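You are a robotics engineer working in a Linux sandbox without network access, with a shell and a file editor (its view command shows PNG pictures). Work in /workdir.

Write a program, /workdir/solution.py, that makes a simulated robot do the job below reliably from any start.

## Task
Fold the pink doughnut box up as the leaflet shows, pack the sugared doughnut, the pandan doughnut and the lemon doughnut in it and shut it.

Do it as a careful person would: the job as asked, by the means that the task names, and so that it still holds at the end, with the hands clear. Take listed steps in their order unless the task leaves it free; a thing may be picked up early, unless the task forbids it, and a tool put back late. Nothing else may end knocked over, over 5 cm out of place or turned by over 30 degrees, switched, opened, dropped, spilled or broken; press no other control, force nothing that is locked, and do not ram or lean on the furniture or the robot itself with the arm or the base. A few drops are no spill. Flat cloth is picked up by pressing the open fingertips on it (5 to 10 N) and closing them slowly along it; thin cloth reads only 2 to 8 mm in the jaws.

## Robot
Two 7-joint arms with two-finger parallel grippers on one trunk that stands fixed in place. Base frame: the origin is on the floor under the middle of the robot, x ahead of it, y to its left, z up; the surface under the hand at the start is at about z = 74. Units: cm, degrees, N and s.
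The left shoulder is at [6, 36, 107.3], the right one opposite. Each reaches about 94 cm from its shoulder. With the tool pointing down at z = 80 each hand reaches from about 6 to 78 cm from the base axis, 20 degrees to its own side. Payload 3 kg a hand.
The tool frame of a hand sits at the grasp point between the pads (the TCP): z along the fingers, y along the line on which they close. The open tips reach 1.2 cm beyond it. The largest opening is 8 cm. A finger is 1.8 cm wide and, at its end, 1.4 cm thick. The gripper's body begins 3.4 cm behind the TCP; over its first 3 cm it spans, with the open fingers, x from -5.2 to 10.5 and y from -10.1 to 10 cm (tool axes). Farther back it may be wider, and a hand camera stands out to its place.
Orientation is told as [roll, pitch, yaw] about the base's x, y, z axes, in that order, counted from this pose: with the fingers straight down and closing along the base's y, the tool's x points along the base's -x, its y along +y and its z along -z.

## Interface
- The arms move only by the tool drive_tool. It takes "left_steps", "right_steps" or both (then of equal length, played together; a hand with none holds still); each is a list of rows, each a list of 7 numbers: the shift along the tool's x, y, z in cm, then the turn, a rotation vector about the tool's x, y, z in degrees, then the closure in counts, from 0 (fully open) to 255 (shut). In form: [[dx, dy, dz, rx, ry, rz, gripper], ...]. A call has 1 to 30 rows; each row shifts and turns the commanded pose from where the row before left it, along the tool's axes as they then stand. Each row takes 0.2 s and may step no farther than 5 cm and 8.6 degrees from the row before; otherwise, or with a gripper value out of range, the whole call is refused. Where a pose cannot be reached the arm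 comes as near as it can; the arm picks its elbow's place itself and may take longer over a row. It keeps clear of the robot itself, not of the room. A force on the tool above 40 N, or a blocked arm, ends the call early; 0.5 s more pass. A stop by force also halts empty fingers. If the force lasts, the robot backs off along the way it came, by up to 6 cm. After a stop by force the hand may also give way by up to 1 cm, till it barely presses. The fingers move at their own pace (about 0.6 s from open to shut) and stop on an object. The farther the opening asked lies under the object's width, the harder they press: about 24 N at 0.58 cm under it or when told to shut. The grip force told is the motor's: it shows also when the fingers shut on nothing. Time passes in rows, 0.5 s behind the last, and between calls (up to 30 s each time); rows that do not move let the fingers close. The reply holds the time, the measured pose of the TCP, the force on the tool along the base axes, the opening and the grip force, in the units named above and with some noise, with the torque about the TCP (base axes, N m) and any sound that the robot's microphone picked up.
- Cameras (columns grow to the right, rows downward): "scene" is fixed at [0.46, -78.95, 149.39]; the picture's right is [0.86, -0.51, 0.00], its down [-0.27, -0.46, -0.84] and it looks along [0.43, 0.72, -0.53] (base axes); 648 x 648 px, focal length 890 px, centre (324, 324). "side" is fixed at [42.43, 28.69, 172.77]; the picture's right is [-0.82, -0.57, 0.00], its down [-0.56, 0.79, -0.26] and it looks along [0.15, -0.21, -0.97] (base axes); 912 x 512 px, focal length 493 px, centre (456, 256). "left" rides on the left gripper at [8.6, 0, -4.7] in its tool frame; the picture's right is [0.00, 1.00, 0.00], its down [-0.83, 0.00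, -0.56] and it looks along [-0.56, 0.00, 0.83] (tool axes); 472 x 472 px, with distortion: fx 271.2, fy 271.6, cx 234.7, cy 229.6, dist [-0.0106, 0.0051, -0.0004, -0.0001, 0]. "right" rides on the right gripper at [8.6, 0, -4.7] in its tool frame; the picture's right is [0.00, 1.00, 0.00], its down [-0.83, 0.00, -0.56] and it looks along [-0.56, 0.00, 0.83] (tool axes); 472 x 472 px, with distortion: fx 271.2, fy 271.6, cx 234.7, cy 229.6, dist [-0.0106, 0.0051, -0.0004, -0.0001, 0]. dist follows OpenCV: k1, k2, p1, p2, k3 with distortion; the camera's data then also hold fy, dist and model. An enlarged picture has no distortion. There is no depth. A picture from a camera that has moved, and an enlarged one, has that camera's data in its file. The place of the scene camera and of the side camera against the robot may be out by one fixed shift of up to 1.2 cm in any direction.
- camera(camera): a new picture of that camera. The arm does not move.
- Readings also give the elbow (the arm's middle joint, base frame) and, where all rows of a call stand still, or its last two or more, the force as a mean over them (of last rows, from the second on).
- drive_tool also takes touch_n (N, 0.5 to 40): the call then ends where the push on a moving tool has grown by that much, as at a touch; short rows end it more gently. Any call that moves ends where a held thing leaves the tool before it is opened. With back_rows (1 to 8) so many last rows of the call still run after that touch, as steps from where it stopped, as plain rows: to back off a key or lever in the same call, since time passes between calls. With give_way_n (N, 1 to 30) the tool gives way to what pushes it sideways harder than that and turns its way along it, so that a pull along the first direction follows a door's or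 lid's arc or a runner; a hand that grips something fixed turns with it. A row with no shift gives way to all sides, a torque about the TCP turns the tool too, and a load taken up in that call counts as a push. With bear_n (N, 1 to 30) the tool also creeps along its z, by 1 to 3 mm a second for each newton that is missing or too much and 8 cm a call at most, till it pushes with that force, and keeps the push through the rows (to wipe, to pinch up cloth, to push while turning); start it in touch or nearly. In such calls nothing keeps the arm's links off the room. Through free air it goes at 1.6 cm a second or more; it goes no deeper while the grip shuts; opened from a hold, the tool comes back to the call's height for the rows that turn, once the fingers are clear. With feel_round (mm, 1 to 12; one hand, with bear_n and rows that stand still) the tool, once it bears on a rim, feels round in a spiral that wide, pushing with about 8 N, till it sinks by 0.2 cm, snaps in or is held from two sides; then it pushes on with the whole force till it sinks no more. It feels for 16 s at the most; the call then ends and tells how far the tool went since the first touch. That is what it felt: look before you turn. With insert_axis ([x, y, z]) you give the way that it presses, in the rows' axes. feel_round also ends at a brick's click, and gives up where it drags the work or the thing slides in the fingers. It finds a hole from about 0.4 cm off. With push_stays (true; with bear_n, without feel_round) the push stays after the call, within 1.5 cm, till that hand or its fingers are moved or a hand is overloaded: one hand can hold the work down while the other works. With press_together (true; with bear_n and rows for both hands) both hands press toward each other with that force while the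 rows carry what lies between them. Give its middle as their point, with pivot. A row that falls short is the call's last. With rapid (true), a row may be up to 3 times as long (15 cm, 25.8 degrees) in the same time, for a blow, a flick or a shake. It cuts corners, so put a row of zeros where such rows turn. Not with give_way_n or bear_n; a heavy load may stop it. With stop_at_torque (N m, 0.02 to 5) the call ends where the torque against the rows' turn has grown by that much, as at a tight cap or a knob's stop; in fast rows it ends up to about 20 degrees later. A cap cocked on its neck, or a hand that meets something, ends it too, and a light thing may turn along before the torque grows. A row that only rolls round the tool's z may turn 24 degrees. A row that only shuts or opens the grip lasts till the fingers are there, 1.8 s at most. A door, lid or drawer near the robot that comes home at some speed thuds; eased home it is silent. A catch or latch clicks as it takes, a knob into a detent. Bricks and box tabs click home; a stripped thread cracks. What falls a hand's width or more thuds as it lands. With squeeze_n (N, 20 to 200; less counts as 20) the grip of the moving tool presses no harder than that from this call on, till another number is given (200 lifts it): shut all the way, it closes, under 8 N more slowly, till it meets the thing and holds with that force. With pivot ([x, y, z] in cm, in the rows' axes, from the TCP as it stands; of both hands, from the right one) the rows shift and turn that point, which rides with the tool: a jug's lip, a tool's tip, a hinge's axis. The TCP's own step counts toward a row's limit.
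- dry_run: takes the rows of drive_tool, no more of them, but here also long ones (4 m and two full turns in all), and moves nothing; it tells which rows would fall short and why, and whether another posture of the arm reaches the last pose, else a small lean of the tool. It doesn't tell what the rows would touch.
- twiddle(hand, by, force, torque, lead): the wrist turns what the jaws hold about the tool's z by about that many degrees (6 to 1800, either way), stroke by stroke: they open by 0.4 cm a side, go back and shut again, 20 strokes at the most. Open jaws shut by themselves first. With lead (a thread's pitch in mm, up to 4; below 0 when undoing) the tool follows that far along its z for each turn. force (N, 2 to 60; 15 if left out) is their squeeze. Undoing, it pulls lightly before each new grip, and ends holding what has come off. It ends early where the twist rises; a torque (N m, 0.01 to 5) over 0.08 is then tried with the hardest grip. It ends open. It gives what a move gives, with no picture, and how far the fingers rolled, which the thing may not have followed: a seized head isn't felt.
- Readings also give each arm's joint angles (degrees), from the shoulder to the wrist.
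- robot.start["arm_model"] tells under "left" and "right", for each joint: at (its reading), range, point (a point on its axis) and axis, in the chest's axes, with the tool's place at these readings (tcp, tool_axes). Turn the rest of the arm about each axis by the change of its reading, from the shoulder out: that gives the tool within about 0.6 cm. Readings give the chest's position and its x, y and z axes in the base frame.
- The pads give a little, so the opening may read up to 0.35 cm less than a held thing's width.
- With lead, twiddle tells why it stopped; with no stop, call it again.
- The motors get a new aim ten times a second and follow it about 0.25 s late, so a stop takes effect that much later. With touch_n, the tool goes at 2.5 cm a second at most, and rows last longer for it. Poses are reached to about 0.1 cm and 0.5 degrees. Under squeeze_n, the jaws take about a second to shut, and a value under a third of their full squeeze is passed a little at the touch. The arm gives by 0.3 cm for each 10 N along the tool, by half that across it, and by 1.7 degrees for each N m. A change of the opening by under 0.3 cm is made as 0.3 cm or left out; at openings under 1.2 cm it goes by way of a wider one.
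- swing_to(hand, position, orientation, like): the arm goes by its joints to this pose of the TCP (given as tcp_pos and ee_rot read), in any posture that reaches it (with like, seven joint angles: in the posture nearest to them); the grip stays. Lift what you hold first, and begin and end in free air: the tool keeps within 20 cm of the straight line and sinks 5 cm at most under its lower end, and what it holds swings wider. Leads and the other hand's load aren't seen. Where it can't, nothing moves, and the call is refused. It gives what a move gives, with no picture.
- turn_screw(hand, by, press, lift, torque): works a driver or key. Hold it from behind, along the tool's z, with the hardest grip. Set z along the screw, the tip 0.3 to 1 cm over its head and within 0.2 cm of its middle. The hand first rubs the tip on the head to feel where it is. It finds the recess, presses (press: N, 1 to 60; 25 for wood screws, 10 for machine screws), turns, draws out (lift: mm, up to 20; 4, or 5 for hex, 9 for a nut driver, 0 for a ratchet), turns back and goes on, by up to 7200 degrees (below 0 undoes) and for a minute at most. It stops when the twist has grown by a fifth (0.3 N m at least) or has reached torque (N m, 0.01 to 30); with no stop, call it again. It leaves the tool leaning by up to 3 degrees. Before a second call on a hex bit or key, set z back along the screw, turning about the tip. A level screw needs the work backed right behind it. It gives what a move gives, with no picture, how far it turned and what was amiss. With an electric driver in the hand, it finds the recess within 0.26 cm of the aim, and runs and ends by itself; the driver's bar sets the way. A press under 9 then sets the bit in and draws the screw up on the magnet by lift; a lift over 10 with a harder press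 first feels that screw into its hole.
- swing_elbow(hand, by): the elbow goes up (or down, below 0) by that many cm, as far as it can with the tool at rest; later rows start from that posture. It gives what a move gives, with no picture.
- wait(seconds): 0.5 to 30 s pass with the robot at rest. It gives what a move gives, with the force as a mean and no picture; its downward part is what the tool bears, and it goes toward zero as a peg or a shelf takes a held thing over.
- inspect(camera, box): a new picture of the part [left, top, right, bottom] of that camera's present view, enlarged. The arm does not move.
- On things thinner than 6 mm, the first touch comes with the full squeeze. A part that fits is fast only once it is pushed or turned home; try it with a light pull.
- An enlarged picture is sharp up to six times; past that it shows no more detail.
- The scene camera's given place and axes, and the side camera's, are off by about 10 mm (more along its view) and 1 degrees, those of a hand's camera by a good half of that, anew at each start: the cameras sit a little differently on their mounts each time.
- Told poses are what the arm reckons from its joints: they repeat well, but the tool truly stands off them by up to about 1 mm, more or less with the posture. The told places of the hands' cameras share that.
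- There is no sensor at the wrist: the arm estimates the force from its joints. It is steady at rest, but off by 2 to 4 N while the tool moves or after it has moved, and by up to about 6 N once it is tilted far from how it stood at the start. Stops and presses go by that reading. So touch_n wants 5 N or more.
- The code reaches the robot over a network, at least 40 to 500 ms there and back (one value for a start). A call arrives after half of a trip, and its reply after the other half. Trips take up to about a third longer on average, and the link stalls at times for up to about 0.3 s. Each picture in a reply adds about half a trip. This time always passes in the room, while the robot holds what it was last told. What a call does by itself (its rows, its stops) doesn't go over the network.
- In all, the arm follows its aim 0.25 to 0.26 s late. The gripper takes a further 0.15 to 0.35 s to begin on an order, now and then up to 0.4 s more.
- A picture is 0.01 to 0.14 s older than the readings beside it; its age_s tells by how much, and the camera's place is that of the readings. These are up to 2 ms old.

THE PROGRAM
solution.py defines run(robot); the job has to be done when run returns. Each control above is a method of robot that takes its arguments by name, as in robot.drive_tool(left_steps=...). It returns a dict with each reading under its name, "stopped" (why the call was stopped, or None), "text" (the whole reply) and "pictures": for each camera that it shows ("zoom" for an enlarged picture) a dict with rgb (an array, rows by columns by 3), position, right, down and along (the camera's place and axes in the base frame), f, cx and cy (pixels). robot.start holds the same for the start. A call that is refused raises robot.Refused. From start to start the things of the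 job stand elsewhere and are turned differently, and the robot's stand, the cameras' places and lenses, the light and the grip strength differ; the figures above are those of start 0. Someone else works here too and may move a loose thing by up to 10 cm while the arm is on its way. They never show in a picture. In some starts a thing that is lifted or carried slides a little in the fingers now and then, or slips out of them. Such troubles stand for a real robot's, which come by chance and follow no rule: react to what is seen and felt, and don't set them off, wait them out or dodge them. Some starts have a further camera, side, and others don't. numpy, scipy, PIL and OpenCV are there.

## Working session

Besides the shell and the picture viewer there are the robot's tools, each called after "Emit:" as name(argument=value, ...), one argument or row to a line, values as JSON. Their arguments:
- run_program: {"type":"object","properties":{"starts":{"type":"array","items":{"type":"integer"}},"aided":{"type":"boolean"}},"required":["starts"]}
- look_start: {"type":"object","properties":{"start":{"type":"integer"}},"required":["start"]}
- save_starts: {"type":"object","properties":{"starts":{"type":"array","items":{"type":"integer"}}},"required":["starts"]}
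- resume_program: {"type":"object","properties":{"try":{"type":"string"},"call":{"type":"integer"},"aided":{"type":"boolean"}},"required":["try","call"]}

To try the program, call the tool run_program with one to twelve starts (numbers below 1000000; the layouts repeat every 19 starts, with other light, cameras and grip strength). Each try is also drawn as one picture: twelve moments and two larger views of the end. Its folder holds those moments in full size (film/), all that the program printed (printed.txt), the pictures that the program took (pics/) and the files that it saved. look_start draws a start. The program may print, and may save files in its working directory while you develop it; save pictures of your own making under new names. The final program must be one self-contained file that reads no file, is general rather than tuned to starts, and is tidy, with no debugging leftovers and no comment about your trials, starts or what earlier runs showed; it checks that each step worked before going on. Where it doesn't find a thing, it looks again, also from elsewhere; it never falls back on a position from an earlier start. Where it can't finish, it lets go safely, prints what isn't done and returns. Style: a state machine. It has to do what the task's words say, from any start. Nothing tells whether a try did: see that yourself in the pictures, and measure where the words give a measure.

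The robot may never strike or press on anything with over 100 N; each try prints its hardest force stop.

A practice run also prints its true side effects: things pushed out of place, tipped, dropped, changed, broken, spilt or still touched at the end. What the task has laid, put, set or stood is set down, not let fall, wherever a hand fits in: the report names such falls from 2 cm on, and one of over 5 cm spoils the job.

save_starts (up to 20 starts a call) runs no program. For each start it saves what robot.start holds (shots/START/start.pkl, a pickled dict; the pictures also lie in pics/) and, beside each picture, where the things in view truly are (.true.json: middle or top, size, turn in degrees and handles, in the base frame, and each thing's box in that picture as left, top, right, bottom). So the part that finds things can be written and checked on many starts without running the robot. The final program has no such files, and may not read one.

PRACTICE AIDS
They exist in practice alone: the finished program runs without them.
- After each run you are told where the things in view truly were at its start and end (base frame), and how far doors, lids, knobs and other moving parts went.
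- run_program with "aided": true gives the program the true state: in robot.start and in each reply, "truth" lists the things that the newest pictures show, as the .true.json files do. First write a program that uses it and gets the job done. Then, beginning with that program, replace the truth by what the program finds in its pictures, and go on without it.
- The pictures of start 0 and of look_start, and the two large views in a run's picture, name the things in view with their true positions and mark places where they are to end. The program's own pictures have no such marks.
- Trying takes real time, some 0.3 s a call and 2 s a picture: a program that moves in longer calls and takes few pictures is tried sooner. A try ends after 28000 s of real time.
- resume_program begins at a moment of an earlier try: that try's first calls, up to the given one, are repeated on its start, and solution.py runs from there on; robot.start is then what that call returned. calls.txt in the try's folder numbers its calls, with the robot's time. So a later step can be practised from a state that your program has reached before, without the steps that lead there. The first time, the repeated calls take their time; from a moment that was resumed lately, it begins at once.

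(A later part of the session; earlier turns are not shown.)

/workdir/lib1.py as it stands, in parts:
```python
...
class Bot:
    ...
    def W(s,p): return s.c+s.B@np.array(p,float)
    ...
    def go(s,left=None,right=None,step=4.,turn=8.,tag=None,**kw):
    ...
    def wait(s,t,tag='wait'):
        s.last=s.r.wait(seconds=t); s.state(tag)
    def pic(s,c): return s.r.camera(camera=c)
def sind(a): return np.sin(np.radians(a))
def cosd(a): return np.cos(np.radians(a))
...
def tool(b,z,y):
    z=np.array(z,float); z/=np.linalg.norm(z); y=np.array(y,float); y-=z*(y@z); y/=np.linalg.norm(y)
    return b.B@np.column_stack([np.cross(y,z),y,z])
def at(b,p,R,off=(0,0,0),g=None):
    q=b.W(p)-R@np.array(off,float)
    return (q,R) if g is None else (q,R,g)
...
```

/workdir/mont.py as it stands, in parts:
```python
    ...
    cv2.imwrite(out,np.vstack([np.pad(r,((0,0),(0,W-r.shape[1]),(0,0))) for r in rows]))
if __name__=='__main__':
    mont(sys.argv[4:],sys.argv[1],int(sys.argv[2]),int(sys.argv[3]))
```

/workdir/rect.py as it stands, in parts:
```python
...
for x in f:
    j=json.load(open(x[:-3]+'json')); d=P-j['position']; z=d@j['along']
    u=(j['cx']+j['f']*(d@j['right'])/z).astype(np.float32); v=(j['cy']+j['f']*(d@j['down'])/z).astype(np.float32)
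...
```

View /workdir/runs/014_start5/film.png

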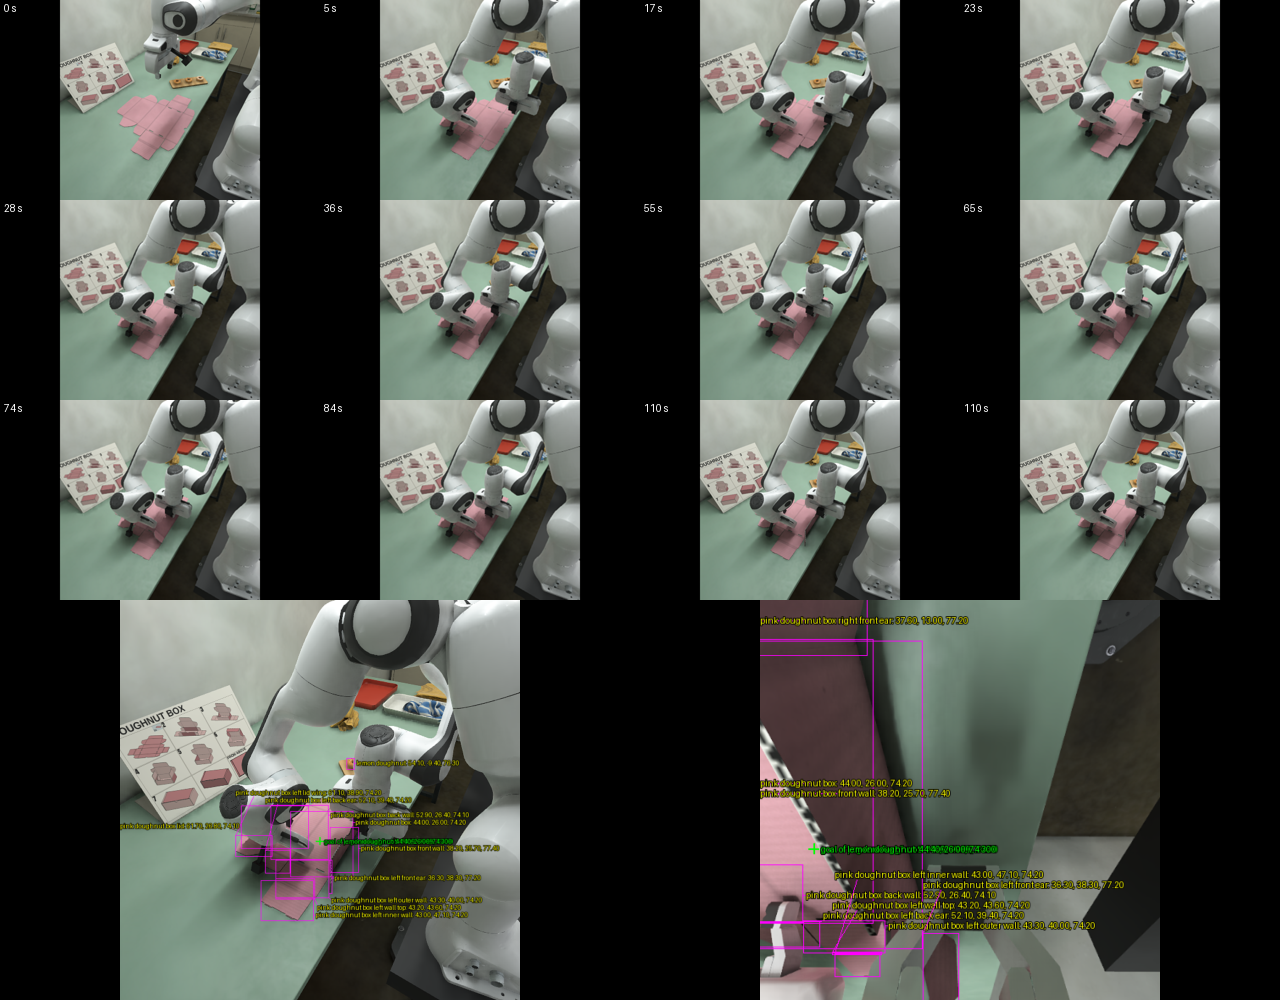

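View /workdir/start0/pics/000_scene.png

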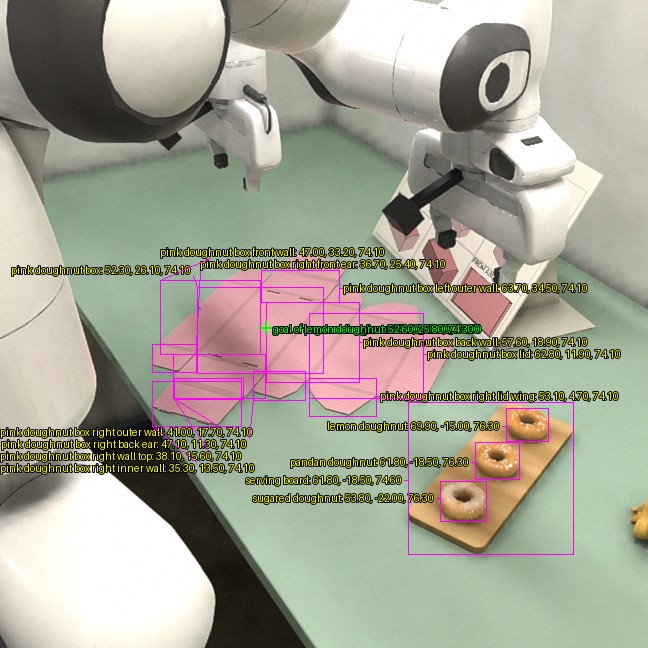

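```bash
cd /workdir && for r in 009 010 011 012 013; do echo == $r; [ -f runs/${r}_start5/log.txt ] && cat runs/${r}_start5/log.txt | sed -e 's/L([^)]*)e([^)]*)F([^)]*)//' | cut -c1-150 | tail -n 32; done; cat runs/014_start5/printed.txt | head; cat runs/014_start5/calls.txt | head -8
```

```text
== 009
press t=7.3 L(-4.96,-0.03,1.74)F(-2,-4,23)w8.0 R(5.04,-13.14,12.06)F(0,-2,1)w8.0 box(0.0,0.0,0.1)y-90.0t0 |   
pad t=12.3 L(-4.96,-0.02,1.74)F(-2,-3,23)w8.0 R(4.94,-8.11,1.45)F(2,-6,6)w8.0 box(0.0,0.0,0.1)y-90.0t0 |   
  arc 24 t=14.8 L(-4.97,0.10,1.73)F(-2,-0,22)w8.0 R(5.01,-7.50,4.43)F(-1,0,0)w8.0 box(0.0,0.2,0.1)y-89.0t0 |   
  wait t=17.7 L(-4.97,0.10,1.73)F(-2,-0,22)w8.0 R(4.99,-7.51,4.44)F(-1,0,-0)w8.0 box(0.0,0.2,0.1)y-89.0t0 |   
  released t=19.1 L(-4.97,0.10,1.73)F(-2,-0,22)w8.0 R(4.97,-10.17,4.39)F(0,1,-1)w8.0 box(0.0,0.2,0.1)y-89.0t0 |   
  wait t=25.0 L(-4.97,0.11,1.73)F(-2,-0,22)w8.0 R(4.97,-10.17,4.39)F(1,2,-1)w8.0 box(0.0,0.2,0.1)y-89.0t0 |   
  flat t=27.5 L(-4.97,0.11,1.73)F(-2,-0,22)w8.0 R(5.06,-10.59,4.95)F(0,-1,-2)w0.0 box(0.0,0.2,0.1)y-89.0t0 |   
pad2 t=31.8 L(-4.98,0.03,1.73)F(-3,1,21)w8.0 R(4.98,-8.00,1.45)F(2,-10,4)w8.0 box(0.0,0.1,0.1)y-89.0t0 |   
  arc 24 t=33.9 L(-4.99,0.16,1.80)F(-2,-0,0)w8.0 R(5.08,-7.85,2.75)F(0,1,-0)w8.0 box(-0.1,0.5,0.2)y-87.0t0 |  stopped in row 6 (left hand): the force 
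  wait t=36.8 L(-5.01,0.17,1.77)F(-1,0,1)w8.0 R(5.02,-7.85,2.79)F(0,0,0)w8.0 box(-0.1,0.5,0.1)y-87.0t0 |   
  released t=37.9 L(-5.03,0.17,1.78)F(-3,0,2)w8.0 R(5.02,-10.12,4.48)F(-1,-1,-2)w8.0 box(-0.1,0.5,0.2)y-87.0t0 |   
  wait t=43.8 L(-5.03,0.16,1.77)F(-2,0,1)w8.0 R(4.99,-10.08,4.42)F(-1,-2,-2)w8.0 box(-0.1,0.5,0.1)y-87.0t0 |   
  flat t=46.4 L(-5.02,0.16,1.78)F(-2,0,1)w8.0 R(5.02,-10.49,5.01)F(-0,-1,-0)w0.0 box(-0.1,0.5,0.1)y-87.0t0 |   
outer t=50.4 L(-4.95,-0.16,1.77)F(-2,-0,1)w8.0 R(4.92,-13.04,1.29)F(-0,-3,1)w0.0 box(-0.1,0.3,0.1)y-86.0t0 |   
  arc 24 t=52.9 L(-4.95,-0.17,1.78)F(-3,-0,1)w8.0 R(4.93,-12.38,3.40)F(1,-1,-0)w0.0 box(-0.2,0.5,0.1)y-86.0t0 |   
  wait t=55.8 L(-4.95,-0.16,1.77)F(-2,-0,1)w8.0 R(4.95,-12.36,3.38)F(1,-0,-0)w0.0 box(-0.2,0.5,0.1)y-86.0t0 |   
  released t=57.1 L(-4.95,-0.17,1.78)F(-3,-0,1)w8.0 R(4.98,-15.22,4.29)F(0,-0,-1)w0.0 box(-0.2,0.5,0.1)y-86.0t0 |   
  wait t=63.0 L(-4.95,-0.16,1.77)F(-3,-0,1)w8.0 R(4.97,-15.20,4.28)F(0,-0,-0)w0.0 box(-0.2,0.5,0.1)y-86.0t0 |   
  flat t=66.0 L(-4.95,-0.17,1.78)F(-3,-1,1)w8.0 R(4.95,-10.54,5.05)F(0,-1,0)w0.0 box(-0.2,0.5,0.1)y-86.0t0 |   
outer4 t=70.2 L(-4.79,-0.61,1.77)F(-3,1,2)w8.0 R(5.01,-12.94,1.35)F(1,-3,0)w0.0 box(-0.1,0.4,0.1)y-85.0t0 |   
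  arc 24 t=72.7 L(-4.78,-0.65,1.77)F(-2,0,2)w8.0 R(4.94,-12.30,3.36)F(-1,-0,0)w0.0 box(-0.2,0.5,0.1)y-84.0t0 | front=1  
  wait t=75.6 L(-4.78,-0.65,1.77)F(-2,0,3)w8.0 R(4.94,-12.31,3.34)F(-1,-1,-0)w0.0 box(-0.2,0.5,0.1)y-84.0t0 | front=1  
  released t=77.1 L(-4.78,-0.65,1.77)F(-2,-0,3)w8.0 R(4.99,-15.23,4.31)F(0,0,-2)w0.0 box(-0.2,0.5,0.1)y-84.0t0 | front=1  
  wait t=83.0 L(-4.78,-0.65,1.77)F(-2,-0,3)w8.0 R(4.98,-15.23,4.30)F(0,0,-2)w0.0 box(-0.2,0.5,0.1)y-84.0t0 | front=1  
  flat t=85.9 L(-4.80,-0.67,1.76)F(-3,-1,3)w8.0 R(5.01,-10.46,5.05)F(-0,-1,0)w0.0 box(-0.2,0.5,0.1)y-84.0t0 |   
== 010
press t=7.3 L(-4.92,-0.01,1.75)F(-3,-4,18)w8.0 R(5.04,-13.12,12.06)F(1,-2,2)w8.0 box(0.0,0.0,0.1)y-90.0t0 |   
pad t=10.8 L(-4.92,0.00,1.75)F(-2,-3,17)w8.0 R(5.04,-8.80,1.47)F(1,-2,0)w8.0 box(0.0,0.0,0.1)y-90.0t0 |   
pad t=13.1 L(-4.93,0.01,1.75)F(-2,-3,17)w8.0 R(5.03,-8.08,1.45)F(2,-3,1)w8.0 box(0.0,0.0,0.1)y-90.0t0 |   
 z0.12 t=14.8 L(-4.93,0.04,1.75)F(-3,-2,16)w8.0 R(5.05,-8.02,1.50)F(1,-4,-1)w8.0 box(0.0,0.1,0.1)y-90.0t0 |   
 z0.24 t=16.5 L(-4.95,0.03,1.77)F(-3,-2,17)w8.0 R(5.07,-8.00,1.58)F(2,-3,-2)w8.0 box(0.0,0.1,0.1)y-90.0t0 | front=1  
 z0.4 t=18.2 L(-4.95,0.04,1.77)F(-3,-1,16)w8.0 R(5.04,-7.99,1.70)F(3,-4,-3)w8.0 box(0.0,0.1,0.1)y-90.0t0 | front=2  
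 z0.6 t=19.8 L(-4.96,0.06,1.77)F(-3,-1,16)w8.0 R(5.07,-7.92,1.91)F(1,-3,-3)w8.0 box(0.0,0.1,0.1)y-89.0t0 | front=4  
  released t=21.5 L(-4.96,0.06,1.77)F(-3,-1,17)w8.0 R(5.09,-10.09,4.45)F(1,2,0)w8.0 box(0.0,0.1,0.1)y-89.0t0 | front=1  
outer t=25.1 L(-4.96,0.05,1.77)F(-3,-1,16)w8.0 R(5.07,-13.92,1.30)F(0,-1,-1)w0.0 box(0.0,0.0,0.1)y-89.0t0 | front=1  
outer t=27.4 L(-4.96,0.11,1.75)F(-3,-0,16)w8.0 R(5.06,-13.34,1.28)F(2,-8,1)w0.0 box(0.0,0.1,0.1)y-89.0t0 |   
 z0.12 t=29.2 L(-4.96,0.13,1.75)F(-3,0,16)w8.0 R(5.06,-13.31,1.30)F(3,-8,-0)w0.0 box(0.0,0.1,0.1)y-89.0t0 |   
 z0.24 t=30.9 L(-4.97,0.13,1.75)F(-3,1,16)w8.0 R(5.07,-13.30,1.41)F(3,-8,-1)w0.0 box(0.0,0.1,0.1)y-89.0t0 | front=1  
 z0.4 t=32.6 L(-4.97,0.14,1.75)F(-3,1,16)w8.0 R(5.06,-13.27,1.51)F(2,-8,-2)w0.0 box(0.0,0.1,0.1)y-89.0t0 | front=2  
 z0.6 t=34.2 L(-4.97,0.15,1.75)F(-3,1,16)w8.0 R(5.07,-13.27,1.71)F(2,-6,-2)w0.0 box(0.0,0.1,0.1)y-89.0t0 | front=4  
  released t=35.9 L(-4.97,0.15,1.75)F(-3,1,16)w8.0 R(5.09,-15.18,4.22)F(0,1,-0)w0.0 box(0.0,0.1,0.1)y-89.0t0 | front=1  
== 011
press t=7.3 L(-4.96,-0.04,1.75)F(-2,-3,17)w8.0 R(5.04,-13.13,12.06)F(0,-2,1)w8.0 box(0.0,0.0,0.1)y-90.0t0 |   
push t=11.7 L(-4.97,0.03,1.74)F(-3,-2,17)w8.0 R(5.02,-7.99,1.48)F(-0,-6,-0)w8.0 box(0.0,0.1,0.1)y-89.0t0 |   
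arc 10 t=14.2 L(-4.99,0.07,1.77)F(-3,0,16)w8.0 R(5.10,-7.78,2.21)F(0,-6,-2)w8.0 box(0.0,0.2,0.1)y-89.0t0 | front=6  
arc 20 t=16.7 L(-4.99,0.08,1.77)F(-3,0,16)w8.0 R(4.98,-7.21,3.38)F(-0,-1,-2)w8.0 box(0.0,0.2,0.1)y-89.0t0 |   
arc 30 t=19.2 L(-4.99,0.08,1.77)F(-3,0,16)w8.0 R(4.98,-6.66,4.20)F(1,-0,-2)w8.0 box(0.0,0.2,0.1)y-89.0t0 |   
arc 40 t=21.7 L(-4.99,0.08,1.77)F(-3,0,16)w8.0 R(4.99,-6.07,4.97)F(-1,-0,-1)w8.0 box(0.0,0.2,0.1)y-89.0t0 |   
arc 50 t=24.2 L(-4.99,0.08,1.77)F(-3,0,16)w8.0 R(5.05,-5.22,5.52)F(-1,1,-1)w8.0 box(0.0,0.2,0.1)y-89.0t0 |   
to 60 t=26.1 L(-4.99,0.08,1.77)F(-3,0,16)w8.0 R(4.98,-4.60,6.07)F(0,2,-1)w8.0 box(0.0,0.2,0.1)y-89.0t0 |   
back 25 t=28.4 L(-4.99,0.08,1.77)F(-3,0,16)w8.0 R(4.96,-6.69,3.69)F(0,-0,-0)w8.0 box(0.0,0.2,0.1)y-89.0t0 |   
wait t=32.3 L(-4.99,0.08,1.77)F(-3,0,16)w8.0 R(4.97,-6.66,3.70)F(-0,-0,-0)w8.0 box(0.0,0.2,0.1)y-89.0t0 |   
to 90 t=35.8 L(-4.99,0.08,1.77)F(-3,-0,16)w8.0 R(5.01,-1.96,6.79)F(-0,-1,-1)w8.0 box(0.0,0.2,0.1)y-89.0t0 |   
back 25 t=39.4 L(-4.99,0.08,1.77)F(-3,0,16)w8.0 R(5.04,-6.70,3.65)F(1,-3,-2)w8.0 box(0.0,0.2,0.1)y-89.0t0 |   
wait t=43.2 L(-4.99,0.08,1.77)F(-3,0,16)w8.0 R(5.05,-6.67,3.67)F(0,-2,-2)w8.0 box(0.0,0.2,0.1)y-89.0t0 |   
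to 110 t=47.5 L(-4.99,0.08,1.77)F(-3,-0,16)w8.0 R(5.02,-0.07,6.61)F(-1,-1,-1)w8.0 box(0.0,0.2,0.1)y-89.0t0 |   
back 45 t=51.0 L(-4.99,0.08,1.77)F(-3,1,16)w8.0 R(5.01,-5.63,5.21)F(2,-1,1)w8.0 box(0.0,0.2,0.1)y-89.0t0 |   
wait t=55.0 L(-4.99,0.08,1.77)F(-3,0,16)w8.0 R(5.01,-5.63,5.23)F(2,-1,1)w8.0 box(0.0,0.2,0.1)y-89.0t0 |   
to 130 t=60.0 L(-4.99,0.08,1.77)F(-3,-0,17)w8.0 R(4.96,1.51,5.75)F(-0,-2,1)w8.0 box(0.0,0.2,0.1)y-89.0t0 |   
back 65 t=63.5 L(-4.99,0.08,1.77)F(-3,0,16)w8.0 R(4.99,-4.21,6.29)F(0,1,0)w8.0 box(0.0,0.2,0.1)y-89.0t0 |   
wait t=67.4 L(-4.99,0.08,1.77)F(-3,0,16)w8.0 R(5.01,-4.20,6.27)F(0,1,0)w8.0 box(0.0,0.2,0.1)y-89.0t0 |   
to 150 t=71.1 L(-4.99,0.08,1.77)F(-3,0,16)w8.0 R(4.99,1.52,5.68)F(1,-1,-0)w8.0 box(0.0,0.2,0.1)y-89.0t0 |   
back 85 t=74.6 L(-4.99,0.08,1.77)F(-3,0,16)w8.0 R(5.03,-3.62,8.22)F(0,-1,1)w8.0 box(0.0,0.2,0.1)y-89.0t0 |   
wait t=78.5 L(-4.99,0.08,1.77)F(-4,0,16)w8.0 R(5.03,-3.61,8.22)F(0,-1,1)w8.0 box(0.0,0.2,0.1)y-89.0t0 |   
wait t=99.4 L(-4.99,0.08,1.77)F(-3,-0,16)w8.0 R(5.03,-3.61,8.22)F(0,-1,1)w8.0 box(0.0,0.2,0.1)y-89.0t0 |   
== 012
press t=7.5  R(3.07,-13.08,12.05)e(0.07,-0.08,0.05)F(1,-2,0) box(0.0,0.0,0.1)y-90.0t0 |    
push t=12.2  R(2.99,-7.94,1.47)e(-0.01,-0.54,0.07)F(2,-9,1) box(0.0,0.1,0.1)y-89.0t0 |    
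arc 3 t=13.5  R(3.02,-7.93,1.56)e(0.02,-0.57,-0.14)F(2,-8,-1) box(0.0,0.1,0.1)y-89.0t0 | front=1   
arc 6 t=14.8  R(3.05,-7.85,1.90)e(0.05,-0.54,-0.09)F(2,-8,-2) box(0.0,0.2,0.1)y-89.0t0 | front=4   
arc 9 t=16.1  R(3.05,-7.80,2.15)e(0.05,-0.56,-0.13)F(1,-8,-3) box(0.0,0.2,0.1)y-89.0t0 | front=6   
arc 12 t=17.4  R(3.06,-7.72,2.44)e(0.06,-0.56,-0.12)F(1,-9,-3) box(0.0,0.3,0.1)y-89.0t0 | front=9   
arc 15 t=18.7  R(3.06,-7.66,2.67)e(0.06,-0.60,-0.17)F(3,-10,-3) box(0.0,0.3,0.1)y-89.0t0 | front=11   
arc 18 t=20.0  R(3.09,-7.54,2.91)e(0.09,-0.59,-0.20)F(2,-10,-2) box(0.0,0.3,0.1)y-89.0t0 | front=13   
arc 21 t=21.3  R(3.07,-7.47,3.08)e(0.07,-0.64,-0.29)F(2,-10,-3) box(0.0,0.3,0.1)y-89.0t0 | front=14   
arc 24 t=22.8  R(3.09,-7.26,3.29)e(0.00,0.00,0.00)F(0,-0,-0) box(-0.1,0.4,0.1)y-88.0t0 | Louter=0 stopped in row 2 (left hand): the force on the tool 
arc 27 t=24.1  R(2.96,-6.64,3.97)e(-0.04,-0.10,0.10)F(1,-0,-1) box(-0.1,0.4,0.1)y-88.0t0 | Louter=0   
arc 30 t=25.4  R(2.96,-6.41,4.15)e(-0.04,-0.03,0.05)F(1,0,-2) box(-0.1,0.4,0.1)y-88.0t0 | Louter=0   
arc 33 t=26.7  R(2.99,-6.29,4.37)e(-0.01,-0.09,0.04)F(1,-0,-0) box(-0.1,0.4,0.1)y-88.0t0 | Louter=0   
arc 36 t=28.0  R(3.03,-6.15,4.58)e(0.03,-0.13,0.04)F(1,-1,0) box(-0.1,0.4,0.1)y-88.0t0 | Louter=0   
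arc 39 t=29.3  R(3.00,-5.89,4.78)e(-0.00,-0.06,0.04)F(1,-1,0) box(-0.1,0.4,0.1)y-88.0t0 | Louter=0   
arc 42 t=30.6  R(2.99,-5.69,4.97)e(-0.01,-0.07,0.03)F(1,-1,0) box(-0.1,0.4,0.1)y-88.0t0 | Louter=0   
arc 45 t=31.9  R(3.07,-5.52,5.11)e(0.07,-0.11,-0.00)F(1,-1,0) box(-0.1,0.4,0.1)y-88.0t0 | Louter=0   
== 013
arc 18 t=16.5 R(16.66,-8.70,2.51)e(0.36,-0.10,-0.18)F(12,-2,0) box(-0.1,0.0,0.1)y-90.0t0 | RfrontE=14   
arc 24 t=18.2 R(16.53,-8.68,3.00)e(0.42,-0.08,-0.13)F(11,-2,2) box(-0.1,0.0,0.1)y-90.0t0 | RfrontE=19   
arc 30 t=19.9 R(16.31,-8.68,3.53)e(0.44,-0.08,-0.03)F(14,-1,3) box(-0.1,0.0,0.1)y-90.0t0 | RfrontE=26   
arc 36 t=21.6 R(16.02,-8.68,4.02)e(0.42,-0.08,0.07)F(14,-2,5) box(-0.2,0.0,0.1)y-90.0t0 | RfrontE=32   
arc 42 t=23.2 R(15.72,-8.68,4.45)e(0.44,-0.08,0.14)F(15,-2,7) box(-0.2,0.0,0.1)y-90.0t0 | RfrontE=38   
arc 48 t=25.0 R(15.34,-8.68,4.89)e(0.41,-0.08,0.25)F(15,-4,9) box(-0.2,0.0,0.1)y-90.0t0 | RfrontE=44   
arc 54 t=26.7 R(14.86,-8.66,5.34)e(0.31,-0.06,0.42)F(15,-4,14) box(-0.2,0.0,0.1)y-90.0t0 | RfrontE=51   
arc 60 t=28.4 R(14.23,-8.66,5.18)e(0.09,-0.06,0.02)F(4,-0,3) box(-0.2,0.0,0.1)y-90.0t0 | RfrontE=61   
arc 50 t=30.1 R(14.83,-8.74,4.71)e(0.03,-0.14,-0.03)F(2,-2,1) box(-0.2,0.0,0.1)y-90.0t0 | RfrontE=54   
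arc 40 t=31.8 R(15.41,-8.68,4.19)e(0.02,-0.08,-0.00)F(3,1,2) box(-0.2,0.0,0.1)y-90.0t0 | RfrontE=45   
arc 30 t=33.5 R(15.91,-8.66,3.55)e(0.04,-0.06,-0.01)F(2,-0,1) box(-0.2,0.0,0.1)y-90.0t0 | RfrontE=36   
arc 20 t=35.1 R(16.29,-8.67,2.86)e(0.05,-0.07,0.02)F(2,-1,2) box(-0.2,0.0,0.1)y-90.0t0 | RfrontE=28   
arc 10 t=36.8 R(16.57,-8.69,2.08)e(0.09,-0.09,0.02)F(6,1,3) box(-0.2,0.0,0.1)y-90.0t0 | RfrontE=18   
rel t=37.9 R(18.84,-8.72,2.27)e(-0.04,-0.12,0.02)F(-1,-2,-2) box(-0.2,0.0,0.1)y-90.0t0 | RfrontE=22   
wait t=48.8 R(18.85,-8.70,2.26)e(-0.03,-0.10,0.01)F(-1,-2,-1) box(-0.2,0.0,0.1)y-90.0t0 | RfrontE=22   
in t=50.1 R(16.48,-8.71,2.02)e(0.10,-0.11,-0.03)F(4,-1,-0) box(-0.2,0.0,0.1)y-90.0t0 | RfrontE=22   
to 70 t=53.2 R(13.19,-8.66,4.76)e(0.01,-0.06,-0.06)F(2,1,0) box(-0.2,0.1,0.1)y-90.0t0 | RfrontE=74   
back 20 t=56.1 R(15.85,-8.66,2.85)e(0.40,-0.06,0.30)F(12,-3,11) box(-0.2,0.1,0.1)y-90.0t0 | RfrontE=39   
wait t=60.0 R(15.85,-8.65,2.83)e(0.40,-0.05,0.28)F(12,-3,11) box(-0.2,0.1,0.1)y-90.0t0 | RfrontE=38   
to 90 t=63.7 R(11.90,-8.68,5.02)e(0.02,-0.08,-0.03)F(1,0,-0) box(-0.2,0.1,0.1)y-90.0t0 | RfrontE=88   
back 20 t=67.5 R(15.81,-8.67,2.86)e(0.36,-0.07,0.31)F(14,-3,13) box(-0.2,0.1,0.1)y-90.0t0 | RfrontE=39   
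wait t=71.3 R(15.81,-8.66,2.85)e(0.36,-0.06,0.30)F(14,-3,12) box(-0.2,0.1,0.1)y-90.0t0 | RfrontE=38   
to 110 t=75.8 R(10.60,-8.69,4.84)e(0.02,-0.09,0.02)F(-0,1,2) box(-0.2,0.1,0.1)y-90.0t0 | RfrontE=108   
back 30 t=79.9 R(15.37,-8.70,3.34)e(0.20,-0.10,0.19)F(6,-3,9) box(-0.2,0.1,0.1)y-90.0t0 | RfrontE=46   
wait t=83.8 R(15.37,-8.69,3.34)e(0.20,-0.09,0.19)F(6,-2,9) box(-0.2,0.1,0.1)y-90.0t0 | RfrontE=46   
to 130 t=88.8 R(9.48,-8.68,4.13)e(0.04,-0.08,-0.03)F(1,0,1) box(-0.2,0.1,0.1)y-90.0t0 | RfrontE=130   
back 50 t=92.9 R(14.34,-8.70,4.14)e(0.02,-0.10,-0.02)F(-0,-2,0) box(-0.2,0.1,0.1)y-90.0t0 | RfrontE=67   
wait t=96.8 R(14.34,-8.72,4.13)e(0.02,-0.12,-0.03)F(-0,-2,0) box(-0.2,0.1,0.1)y-90.0t0 | RfrontE=67   
to 150 t=101.7 R(8.62,-8.69,3.18)e(0.03,-0.09,0.03)F(1,-2,-1) box(-0.2,0.1,0.1)y-90.0t0 | RfrontE=152   
back 70 t=105.8 R(13.19,-8.67,4.82)e(0.01,-0.07,-0.00)F(-0,-1,-1) box(-0.2,0.1,0.1)y-90.0t0 | RfrontE=79   
wait t=109.7 R(13.19,-8.69,4.80)e(0.01,-0.09,-0.02)F(-0,-1,-1) box(-0.2,0.1,0.1)y-90.0t0 | RfrontE=79   
wait t=130.5 R(13.19,-8.69,4.80)e(0.01,-0.09,-0.02)F(-0,-1,-1) box(-0.2,0.1,0.1)y-90.0t0 | RfrontE=79   
1 4.0 s drive_tool
2 5.3 s drive_tool
3 7.6 s drive_tool
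4 9.1 s drive_tool
5 12.4 s drive_tool
6 14.1 s drive_tool
7 15.8 s drive_tool
8 17.5 s drive_tool
```

```bash
cd /workdir && python3 - <<'EOF'
import json,glob,numpy as np
for s in range(19):
    T={}
    for f in glob.glob(f'shots/{s}/pics/*.true.json'):
        d=json.load(open(f))
        for t in (d if isinstance(d,list) else d.get('things',d)):
            T[t['name']]=t
    if s==0:
        print([k for k in T]); print(T['serving board']); print(T['pink doughnut box'])
    b=T.get('pink doughnut box',{}); r=T.get('serving board',{})
    print(s,b.get('centre'),b.get('yaw'),'| board',r.get('centre'),r.get('yaw'),'|',[ (n[:4],T[n]['centre'][:2]) for n in T if n.endswith('doughnut') and not n.startswith('goal')], [(n,T[n].get('centre'),T[n].get('yaw')) for n in T if 'leaf' in n])
EOF
```

```text
['pink doughnut box', 'sugared doughnut', 'pink doughnut box inside', 'pandan doughnut', 'lemon doughnut', 'pink doughnut box right outer wall', 'pink doughnut box right back ear', 'pink doughnut box right wall top', 'pink doughnut box right front ear', 'pink doughnut box back wall', 'pink doughnut box front wall', 'pink doughnut box right inner wall', 'serving board', 'pink doughnut box right lid wing', 'pink doughnut box lid', 'pink doughnut box left outer wall']
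{'name': 'serving board', 'centre': [61.8, -18.5, 74.6], 'size': [10.0, 27.0, 1.2], 'yaw': -67.0, 'tilt': 0, 'foot_top_z': [74.0, 75.2], 'box': [-10, 215, 62, 302]}
{'name': 'pink doughnut box', 'centre': [52.3, 26.1, 74.1], 'size': [21.6, 11.3, 0.3], 'yaw': -143.0, 'tilt': 0, 'foot_top_z': [74.0, 74.3], 'box': [186, 72, 347, 249]}
0 [52.3, 26.1, 74.1] -143.0 | board [61.8, -18.5, 74.6] -67.0 | [('suga', [53.8, -22.0]), ('pand', [61.8, -18.5]), ('lemo', [69.9, -15.0])] []
1 [45.2, 28.8, 74.1] -116.0 | board [42.6, -21.9, 74.6] 177.0 | [('suga', [43.2, -13.2]), ('pand', [42.6, -21.9]), ('lemo', [42.1, -30.7])] []
2 [40.0, 4.5, 74.1] -85.0 | board None None | [('suga', [48.2, -31.3]), ('pand', [51.9, -23.3]), ('lemo', [55.5, -15.2])] []
3 [46.8, 15.1, 74.1] -56.0 | board [46.1, -19.2, 74.6] -63.0 | [('suga', [38.3, -23.2]), ('pand', [46.1, -19.2]), ('lemo', [53.9, -15.2])] []
4 [41.5, 20.3, 74.1] -73.0 | board [44.7, -12.6, 74.6] -122.0 | [('suga', [37.2, -8.0]), ('pand', [44.7, -12.6]), ('lemo', [52.2, -17.3])] []
5 [43.1, 25.9, 74.1] -90.0 | board [47.8, -15.5, 74.6] -46.0 | [('suga', [41.5, -21.7]), ('pand', [47.8, -15.5]), ('lemo', [54.1, -9.4])] []
6 [51.3, 22.4, 74.1] -108.0 | board [54.5, -13.3, 74.6] -121.0 | [('suga', [46.9, -8.8]), ('pand', [54.5, -13.3]), ('lemo', [62.1, -17.7])] []
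7 [53.9, 27.4, 74.1] -67.0 | board [56.1, -2.0, 74.6] 83.0 | [('suga', [64.9, -3.0]), ('pand', [56.1, -2.0]), ('lemo', [47.4, -0.9])] []
8 [47.8, 19.6, 74.1] -115.0 | board [44.3, -19.1, 74.6] -118.0 | [('suga', [36.5, -15.0]), ('pand', [44.3, -19.1]), ('lemo', [52.1, -23.2])] []
9 [59.2, 24.7, 74.1] -126.0 | board [62.9, -15.5, 74.6] 60.0 | [('suga', [70.5, -20.0]), ('pand', [62.9, -15.5]), ('lemo', [55.4, -11.1])] []
10 [54.4, 26.0, 74.1] -108.0 | board [60.7, -14.5, 74.6] 68.0 | [('suga', [68.9, -17.8]), ('pand', [60.7, -14.5]), ('lemo', [52.5, -11.3])] []
11 [55.9, 30.4, 74.1] -14.0 | board [59.8, -4.0, 74.6] 148.0 | [('suga', [64.5, 3.4]), ('pand', [59.8, -4.0]), ('lemo', [55.1, -11.5])] []
12 [43.5, 17.6, 74.1] -135.0 | board [54.1, -18.4, 74.6] -122.0 | [('suga', [46.6, -13.6]), ('pand', [54.1, -18.4]), ('lemo', [61.5, -23.1])] []
13 [43.2, 23.1, 74.1] -99.0 | board None None | [('suga', [35.0, -21.2]), ('pand', [42.8, -25.2]), ('lemo', [50.6, -29.3])] [('leaflet', [87.6, 21.4, 87.3], -89.0)]
14 [47.8, 14.0, 74.1] -30.0 | board None None | [('suga', [40.4, -28.7]), ('pand', [44.2, -20.8]), ('lemo', [48.1, -12.9])] []
15 [48.1, 13.5, 74.1] -71.0 | board [63.1, -26.2, 74.6] -102.0 | [('suga', [54.5, -24.4]), ('pand', [63.1, -26.2]), ('lemo', [71.7, -28.0])] []
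16 [44.9, 26.6, 74.1] -117.0 | board [41.9, -12.3, 74.6] 41.0 | [('suga', [47.6, -18.9]), ('pand', [41.9, -12.3]), ('lemo', [36.1, -5.6])] []
17 [44.7, 18.7, 74.1] -126.0 | board [46.9, -17.1, 74.6] -109.0 | [('suga', [38.6, -14.2]), ('pand', [46.9, -17.1]), ('lemo', [55.2, -20.0])] [('leaflet', [94.2, 29.8, 87.3], -86.0)]
18 [50.6, 24.2, 74.1] -56.0 | board [54.9, -12.1, 74.6] -26.0 | [('suga', [51.1, -20.0]), ('pand', [54.9, -12.1]), ('lemo', [58.7, -4.2])] []
```

```bash
cd /workdir && cat > ortho.py <<'EOF'
import pickle,numpy as np,cv2,sys
def ortho(p,x0=15,x1=105,y0=-50,y1=80,s=2.4,z=74):
    xs=np.arange(x1,x0,-1/s); ys=np.arange(y1,y0,-1/s)
    X,Y=np.meshgrid(xs,ys,indexing='ij'); P=np.stack([X,Y,np.full_like(X,z)],-1)-np.array(p['position'])
    d=P@np.array(p['along']); u=p['cx']+p['f']*(P@np.array(p['right']))/d; v=p['cy']+p['f']*(P@np.array(p['down']))/d
    u[d<1]=-1
    im=cv2.remap(np.asarray(p['rgb']),u.astype('f4'),v.astype('f4'),cv2.INTER_LINEAR)
    h,w=np.asarray(p['rgb']).shape[:2]
    return im,(u>0)&(u<w-1)&(v>0)&(v<h-1)
if __name__=='__main__':
    tiles=[]
    for s in range(19):
        st=pickle.load(open(f'shots/{s}/start.pkl','rb')); out=None
        for c in ('scene','side','right','left'):
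            if c in st['pictures']:
                im,m=ortho(st['pictures'][c])
                if out is None: out=im.copy()
                else:
                    hsv=cv2.cvtColor(im,cv2.COLOR_RGB2HSV)
                    ok=m&((hsv[...,1]>40)&(hsv[...,2]>70)|(out.sum(-1)==0))
                    out[ok]=im[ok]
        out=np.ascontiguousarray(out)
        cv2.putText(out,f"{s} {'S' if 'side' in st['pictures'] else ''}",(4,16),0,.55,(255,255,0),2)
        for x in (30,50,70,90): cv2.line(out,(0,int((105-x)*2.4)),(8,int((105-x)*2.4)),(255,0,0),1)
        cv2.line(out,(int(80*2.4),200),(int(80*2.4),216),(255,0,0),1)
        tiles.append(out)
    tiles.append(tiles[0]*0)
    cv2.imwrite('pics/ortho.png',np.vstack([np.hstack(tiles[i:i+4]) for i in range(0,20,4)])[...,::-1])
EOF
python3 ortho.py
```

```text
(no output)
```

View /workdir/pics/ortho.png

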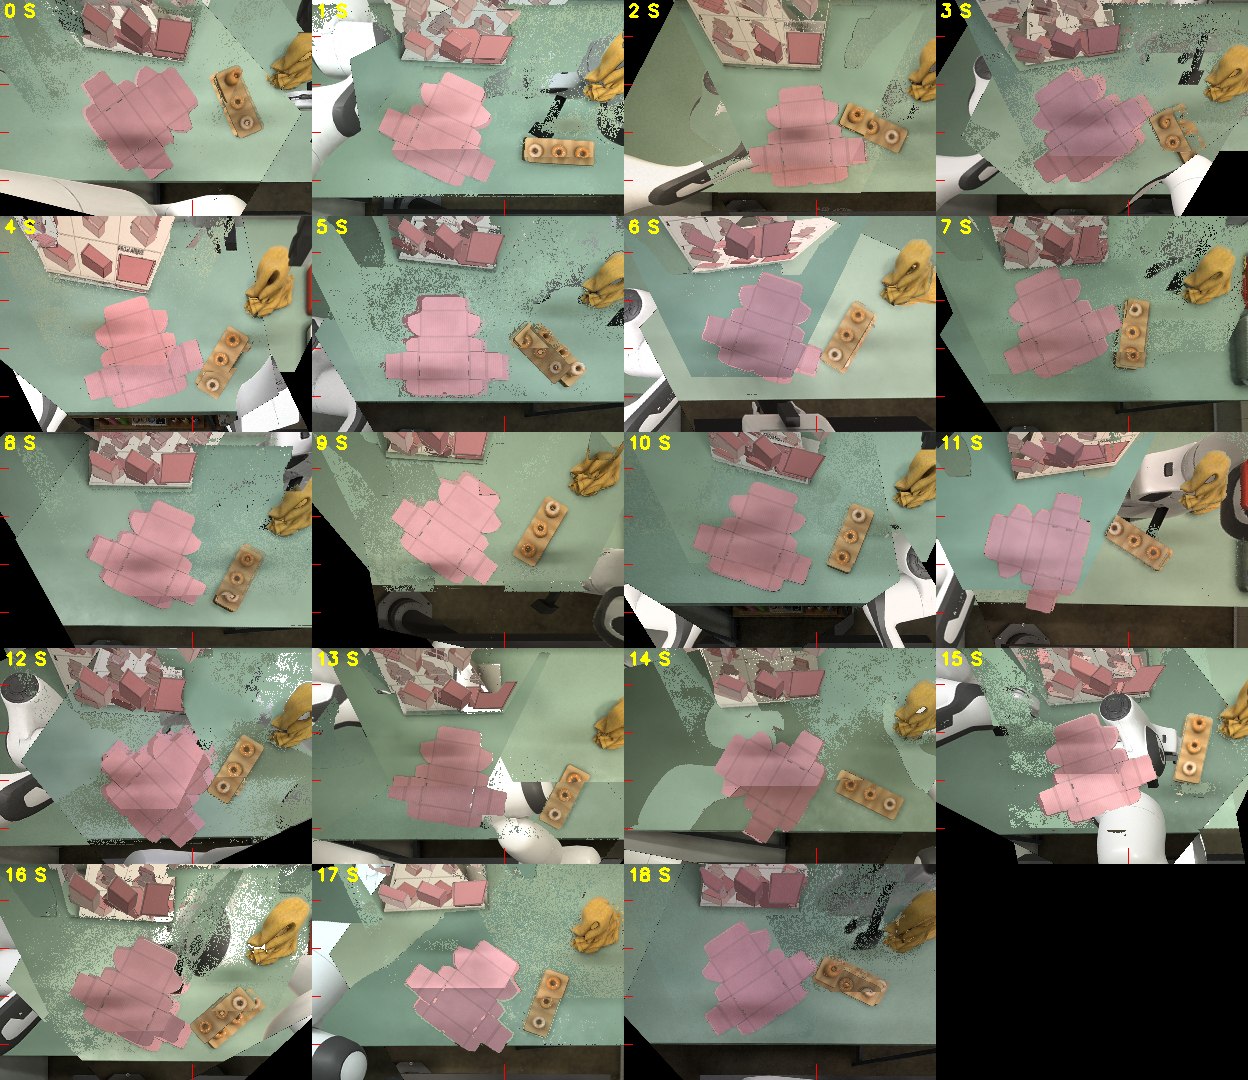

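```bash
cd /workdir && cat lib1.py > solution.py && cat >> solution.py <<'EOF'
def run(robot):
    b=Bot(robot); W=b.W
    RL=tool(b,[0,-sind(25),-cosd(25)],[1,0,0])
    if (b.B.T@RL)[1,0]<0: RL=tool(b,[0,-sind(25),-cosd(25)],[-1,0,0])
    def RR(t):
        R=tool(b,[0,sind(t),-cosd(t)],[1,0,0])
        return R if (b.B.T@R)[1,0]<0 else tool(b,[0,sind(t),-cosd(t)],[-1,0,0])
    X=3.5
    b.go(left=[(W([0,4,10]),RL,0)],right=[(W([X,-15,12]),RR(0),255)],tag='pre')
    b.go(left=[(W([0,4,2.5]),RL)])
    b.go(left=[(W([0,4,1.1]),RL)]*3,step=0.3,tag='press')
    b.show=('right',)
    off=(-0.88,0,1.25); i0=0.7
    b.go(right=[at(b,[X,-12.9,1],RR(0),off)])
    b.go(right=[at(b,[X,-12.9,-0.05],RR(0),off)]*2+[at(b,[X,-12.15+i0,-0.05],RR(0),off)]*2,step=0.3,tag='push')
    def arc(a,r): return at(b,[X,-5.65-r*cosd(a),r*sind(a)],RR(0),off)
    for a0 in range(0,48,8):
        b.go(right=[arc(a,6.5-i0) for a in a0+np.arange(1,5)*2],tag=f'arc {a0+8}')
    co=(-0.43,0,0.8)
    def push(a,r=5.2):
        return at(b,[X,-5.65-r*cosd(a)-0.575*sind(a),0.125+r*sind(a)-0.575*cosd(a)],RR(np.clip((a-60)*0.6,0,25)),co)
    b.go(right=[push(a,r) for a,r in ((54,5.8),(58,5.6),(62,5.4),(66,5.2))],tag='pop')
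    def cyc(top,hold=0,low=40):
        b.go(right=[push(a) for a in np.arange(70,top+1,5)],step=1,tag=f'to {top}')
        if hold: b.wait(hold)
        b.go(right=[push(a,5.2 if a>70 else 5.2+(70-a)*0.02) for a in np.arange(top-5,low-1,-10)],step=1.2,tag='back')
    cyc(120); cyc(120); cyc(120); cyc(120,30); cyc(135); cyc(135,30); cyc(135)
    b.pic('scene')
EOF
```

```text
(no output)
```

Emit:
run_program(
  starts=[14],
  aided=true,
)

```text
start 14: the program ran to its end; ended at 128 s after 29 calls; force stops 0; side effects: donut box is still touched; picture: runs/015_start14/film.png
truly, at the start (base frame, cm): pink doughnut box middle [47.8, 14.0, 74.1], turned -30.0 degrees; sugared doughnut middle [40.4, -28.7, 76.3], turned -26.0 degrees; pink doughnut box inside top [48.0, 14.3, 74.3], turned -30.0 degrees; pandan doughnut middle [44.2, -20.8, 76.3], turned -26.0 degrees; lemon doughnut middle [48.1, -12.9, 76.3], turned -26.0 degrees; pink doughnut box right back ear middle [63.4, 15.0, 74.1], turned to 0.0 degrees (shut 90.0, open 0.0); pink doughnut box right lid wing middle [67.2, 23.1, 74.1], turned to 0.0 degrees (shut 90.0, open 0.0); pink doughnut box back wall middle [52.3, 21.7, 74.1], turned to -0.0 degrees (shut 90.0, open 0.0); pink doughnut box lid middle [56.7, 29.2, 74.1], turned to -0.0 degrees (shut 90.0, open 0.0); pink doughnut box right outer wall middle [60.0, 6.9, 74.1], turned to -0.0 degrees (shut 90.0, open 0.0); pink doughnut box right wall top middle [63.1, 5.1, 74.1], turned to 0.0 degrees (shut 90.0, open 0.0); pink doughnut box tuck flap middle [61.0, 36.5, 74.1], turned to -0.0 degrees (shut 90.0, open 0.0); pink doughnut box right inner wall middle [66.1, 3.3, 74.1], turned to 0.0 degrees (shut 90.0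, open 0.0); yellow t-shirt middle [77.0, -42.2, 77.6], its own corners (two of the hem, then the upper outer ends) [[85.0, -42.2, 74.2], [77.7, -43.3, 74.2], [72.3, -33.0, 74.1], [82.5, -50.5, 74.1]], the middle of its top edge [68.7, -40.9, 74.5], 19% lying open; pink doughnut box left lid wing middle [46.3, 35.4, 74.1], turned to 0.0 degrees (shut 90.0, open 0.0); pink doughnut box left back ear middle [41.0, 28.1, 74.1], turned to 0.0 degrees (shut 90.0, open 0.0)
truly, at the end (base frame, cm): pink doughnut box middle [48.3, 14.3, 74.1], turned -30.0 degrees; sugared doughnut middle [40.4, -28.7, 76.3], turned -26.0 degrees; pink doughnut box inside top [48.5, 14.6, 74.3], turned -30.0 degrees; pandan doughnut middle [44.2, -20.8, 76.3], turned -26.0 degrees; lemon doughnut middle [48.1, -12.9, 76.3], turned -26.0 degrees; pink doughnut box back wall middle [52.7, 22.0, 74.1], turned to 0.0 degrees (shut 90.0, open 0.0); pink doughnut box front wall middle [43.9, 6.6, 74.5], turned to 6.8 degrees (shut 90.0, open 0.0); pink doughnut box right front ear middle [55.3, 0.3, 74.5], turned to 0.0 degrees (shut 90.0, open 0.0); pink doughnut box lid middle [57.0, 29.6, 74.1], turned to -0.0 degrees (shut 90.0, open 0.0); pink doughnut box left back ear middle [41.3, 28.3, 74.2], turned to 0.0 degrees (shut 90.0, open 0.0); pink doughnut box right back ear middle [63.9, 15.5, 74.2], turned to 0.0 degrees (shut 90.0, open 0.0); pink doughnut box left outer wall middle [36.0, 21.2, 74.2], turned to 0.1 degrees (shut 90.0, open 0.0); pink doughnut box right outer wall middle [60.5, 7.3, 74.2], turned to 0.1 degrees (shut 90.0, open 0.0); pink doughnut box left front ear middle [32.6, 13.1, 74.5], turned to 0.0 degrees (shut 90.0, open 0.0); pink doughnut box left wall top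 middle [32.9, 23.0, 74.2], turned to -0.0 degrees (shut 90.0, open 0.0); pink doughnut box right wall top middle [63.6, 5.5, 74.2], turned to -0.0 degrees (shut 90.0, open 0.0)
truly, parts that move: pink doughnut box right back ear turns from 90 (shut) to 0 (open) degrees: 0 at the start, 0 to 0 on the way, 0 at the end; pink doughnut box right lid wing turns from 90 (shut) to 0 (open) degrees: 0 at the start, 0 to 0 on the way, 0 at the end; pink doughnut box back wall turns from 90 (shut) to 0 (open) degrees: -0 at the start, -0 to 3.7 on the way, 0 at the end; pink doughnut box lid turns from 90 (shut) to 0 (open) degrees: -0 at the start, -0 to -0 on the way, -0 at the end; pink doughnut box right outer wall turns from 90 (shut) to 0 (open) degrees: -0 at the start, -0 to 0.4 on the way, 0.1 at the end; pink doughnut box right wall top turns from 90 (shut) to 0 (open) degrees: 0 at the start, 0 to 0 on the way, -0 at the end; pink doughnut box tuck flap turns from 90 (shut) to 0 (open) degrees: -0 at the start, -0 to -0 on the way, -0 at the end; pink doughnut box right inner wall turns from 90 (shut) to 0 (open) degrees: 0 at the start, 0 to 0 on the way, 0 at the end
```

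```bash
cd /workdir; cat runs/015*/log.txt | cut -c1-220
```

```text
pre t=3.9 L(0.04,3.96,10.00)e(0.04,-0.04,0.00)F(1,1,1) R(3.45,-14.99,11.96)e(-0.05,0.01,-0.04)F(-1,-2,1) box(0.0,0.0,0.1)y-30.0t0 |    
press t=7.2 L(0.02,3.97,1.69)e(0.02,-0.03,0.59)F(-6,-1,18) R(3.51,-15.04,11.98)e(0.01,-0.04,-0.02)F(0,-1,-1) box(0.0,0.0,0.1)y-30.0t0 |    
push t=11.6 R(3.61,-12.69,1.25)e(0.11,-0.36,0.05)F(1,-12,7) box(0.1,0.3,0.1)y-30.0t0 |    
arc 8 t=13.1 R(3.61,-12.60,1.79)e(0.11,-0.33,-0.27)F(2,-9,-1) box(0.1,0.4,0.2)y-30.0t0 | front=4   
arc 16 t=14.7 R(3.60,-12.51,2.56)e(0.10,-0.40,-0.29)F(1,-8,-2) box(0.1,0.4,0.3)y-30.0t2 | back=2 front=7   
arc 24 t=16.3 R(3.62,-12.26,3.33)e(0.12,-0.44,-0.28)F(1,-11,-1) box(0.1,0.5,0.4)y-30.0t3 | back=3 front=9   
arc 32 t=17.9 R(3.65,-12.04,4.01)e(0.15,-0.59,-0.31)F(1,-14,1) box(0.2,0.7,0.5)y-30.0t4 | back=4 front=13   
arc 40 t=19.4 R(3.43,-10.88,4.90)e(-0.07,0.09,-0.08)F(1,1,0) box(0.1,0.5,0.1)y-30.0t0 | front=7   
arc 48 t=21.5 R(3.53,-10.37,5.41)e(0.03,0.04,-0.15)F(1,-1,-0) box(0.2,0.5,0.1)y-30.0t0 | front=7   
pop t=23.1 R(3.50,-8.75,5.34)e(0.00,0.02,-0.07)F(1,2,-1) box(0.2,0.5,0.1)y-30.0t0 | front=7   
to 120 t=26.1 R(3.53,-4.27,5.32)e(0.03,0.01,-0.14)F(1,-1,3) box(0.2,0.5,0.1)y-30.0t0 | front=7   
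back t=28.4 R(3.50,-10.51,4.44)e(0.00,0.01,-0.11)F(0,1,-0) box(0.2,0.5,0.1)y-30.0t0 | front=7   
to 120 t=31.9 R(3.55,-4.23,5.27)e(0.05,0.04,-0.19)F(1,-1,1) box(0.2,0.5,0.1)y-30.0t0 | front=7   
back t=34.4 R(3.49,-10.47,4.40)e(-0.01,0.05,-0.15)F(1,2,3) box(0.2,0.5,0.1)y-30.0t0 | front=7   
to 120 t=37.9 R(3.54,-4.24,5.26)e(0.04,0.04,-0.20)F(-0,-2,0) box(0.2,0.5,0.1)y-30.0t0 | front=7   
back t=40.2 R(3.52,-10.51,4.43)e(0.02,0.01,-0.12)F(-1,0,0) box(0.2,0.5,0.1)y-30.0t0 | front=7   
to 120 t=43.5 R(3.49,-4.22,5.27)e(-0.01,0.05,-0.19)F(1,-2,1) box(0.2,0.5,0.1)y-30.0t0 | front=7   
wait t=74.3 R(3.50,-4.23,5.28)e(0.00,0.05,-0.18)F(1,-1,1) box(0.2,0.5,0.1)y-30.0t0 | front=7   
back t=76.7 R(3.49,-10.49,4.45)e(-0.01,0.03,-0.10)F(-1,2,1) box(0.2,0.5,0.1)y-30.0t0 | front=7   
to 135 t=80.6 R(3.53,-3.09,4.53)e(0.03,0.02,-0.22)F(1,0,-0) box(0.2,0.5,0.1)y-30.0t0 | front=7   
back t=83.4 R(3.50,-10.86,4.06)e(-0.00,0.04,-0.15)F(0,2,0) box(0.2,0.5,0.1)y-30.0t0 | front=7   
to 135 t=87.4 R(3.50,-3.08,4.49)e(0.00,0.02,-0.26)F(-0,-1,1) box(0.2,0.5,0.1)y-30.0t0 | front=7   
wait t=118.2 R(3.50,-3.08,4.51)e(0.00,0.02,-0.24)F(-1,-1,2) box(0.2,0.5,0.1)y-30.0t0 | front=7   
back t=120.9 R(3.54,-10.91,4.02)e(0.04,-0.02,-0.19)F(-2,1,1) box(0.3,0.5,0.1)y-30.0t0 | front=7   
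to 135 t=124.9 R(3.54,-3.09,4.52)e(0.04,0.01,-0.23)F(1,-1,2) box(0.3,0.5,0.1)y-30.0t0 | front=7   
back t=127.7 R(3.50,-10.86,4.00)e(-0.00,0.04,-0.21)F(1,1,-1) box(0.3,0.5,0.1)y-30.0t0 | front=7   
```

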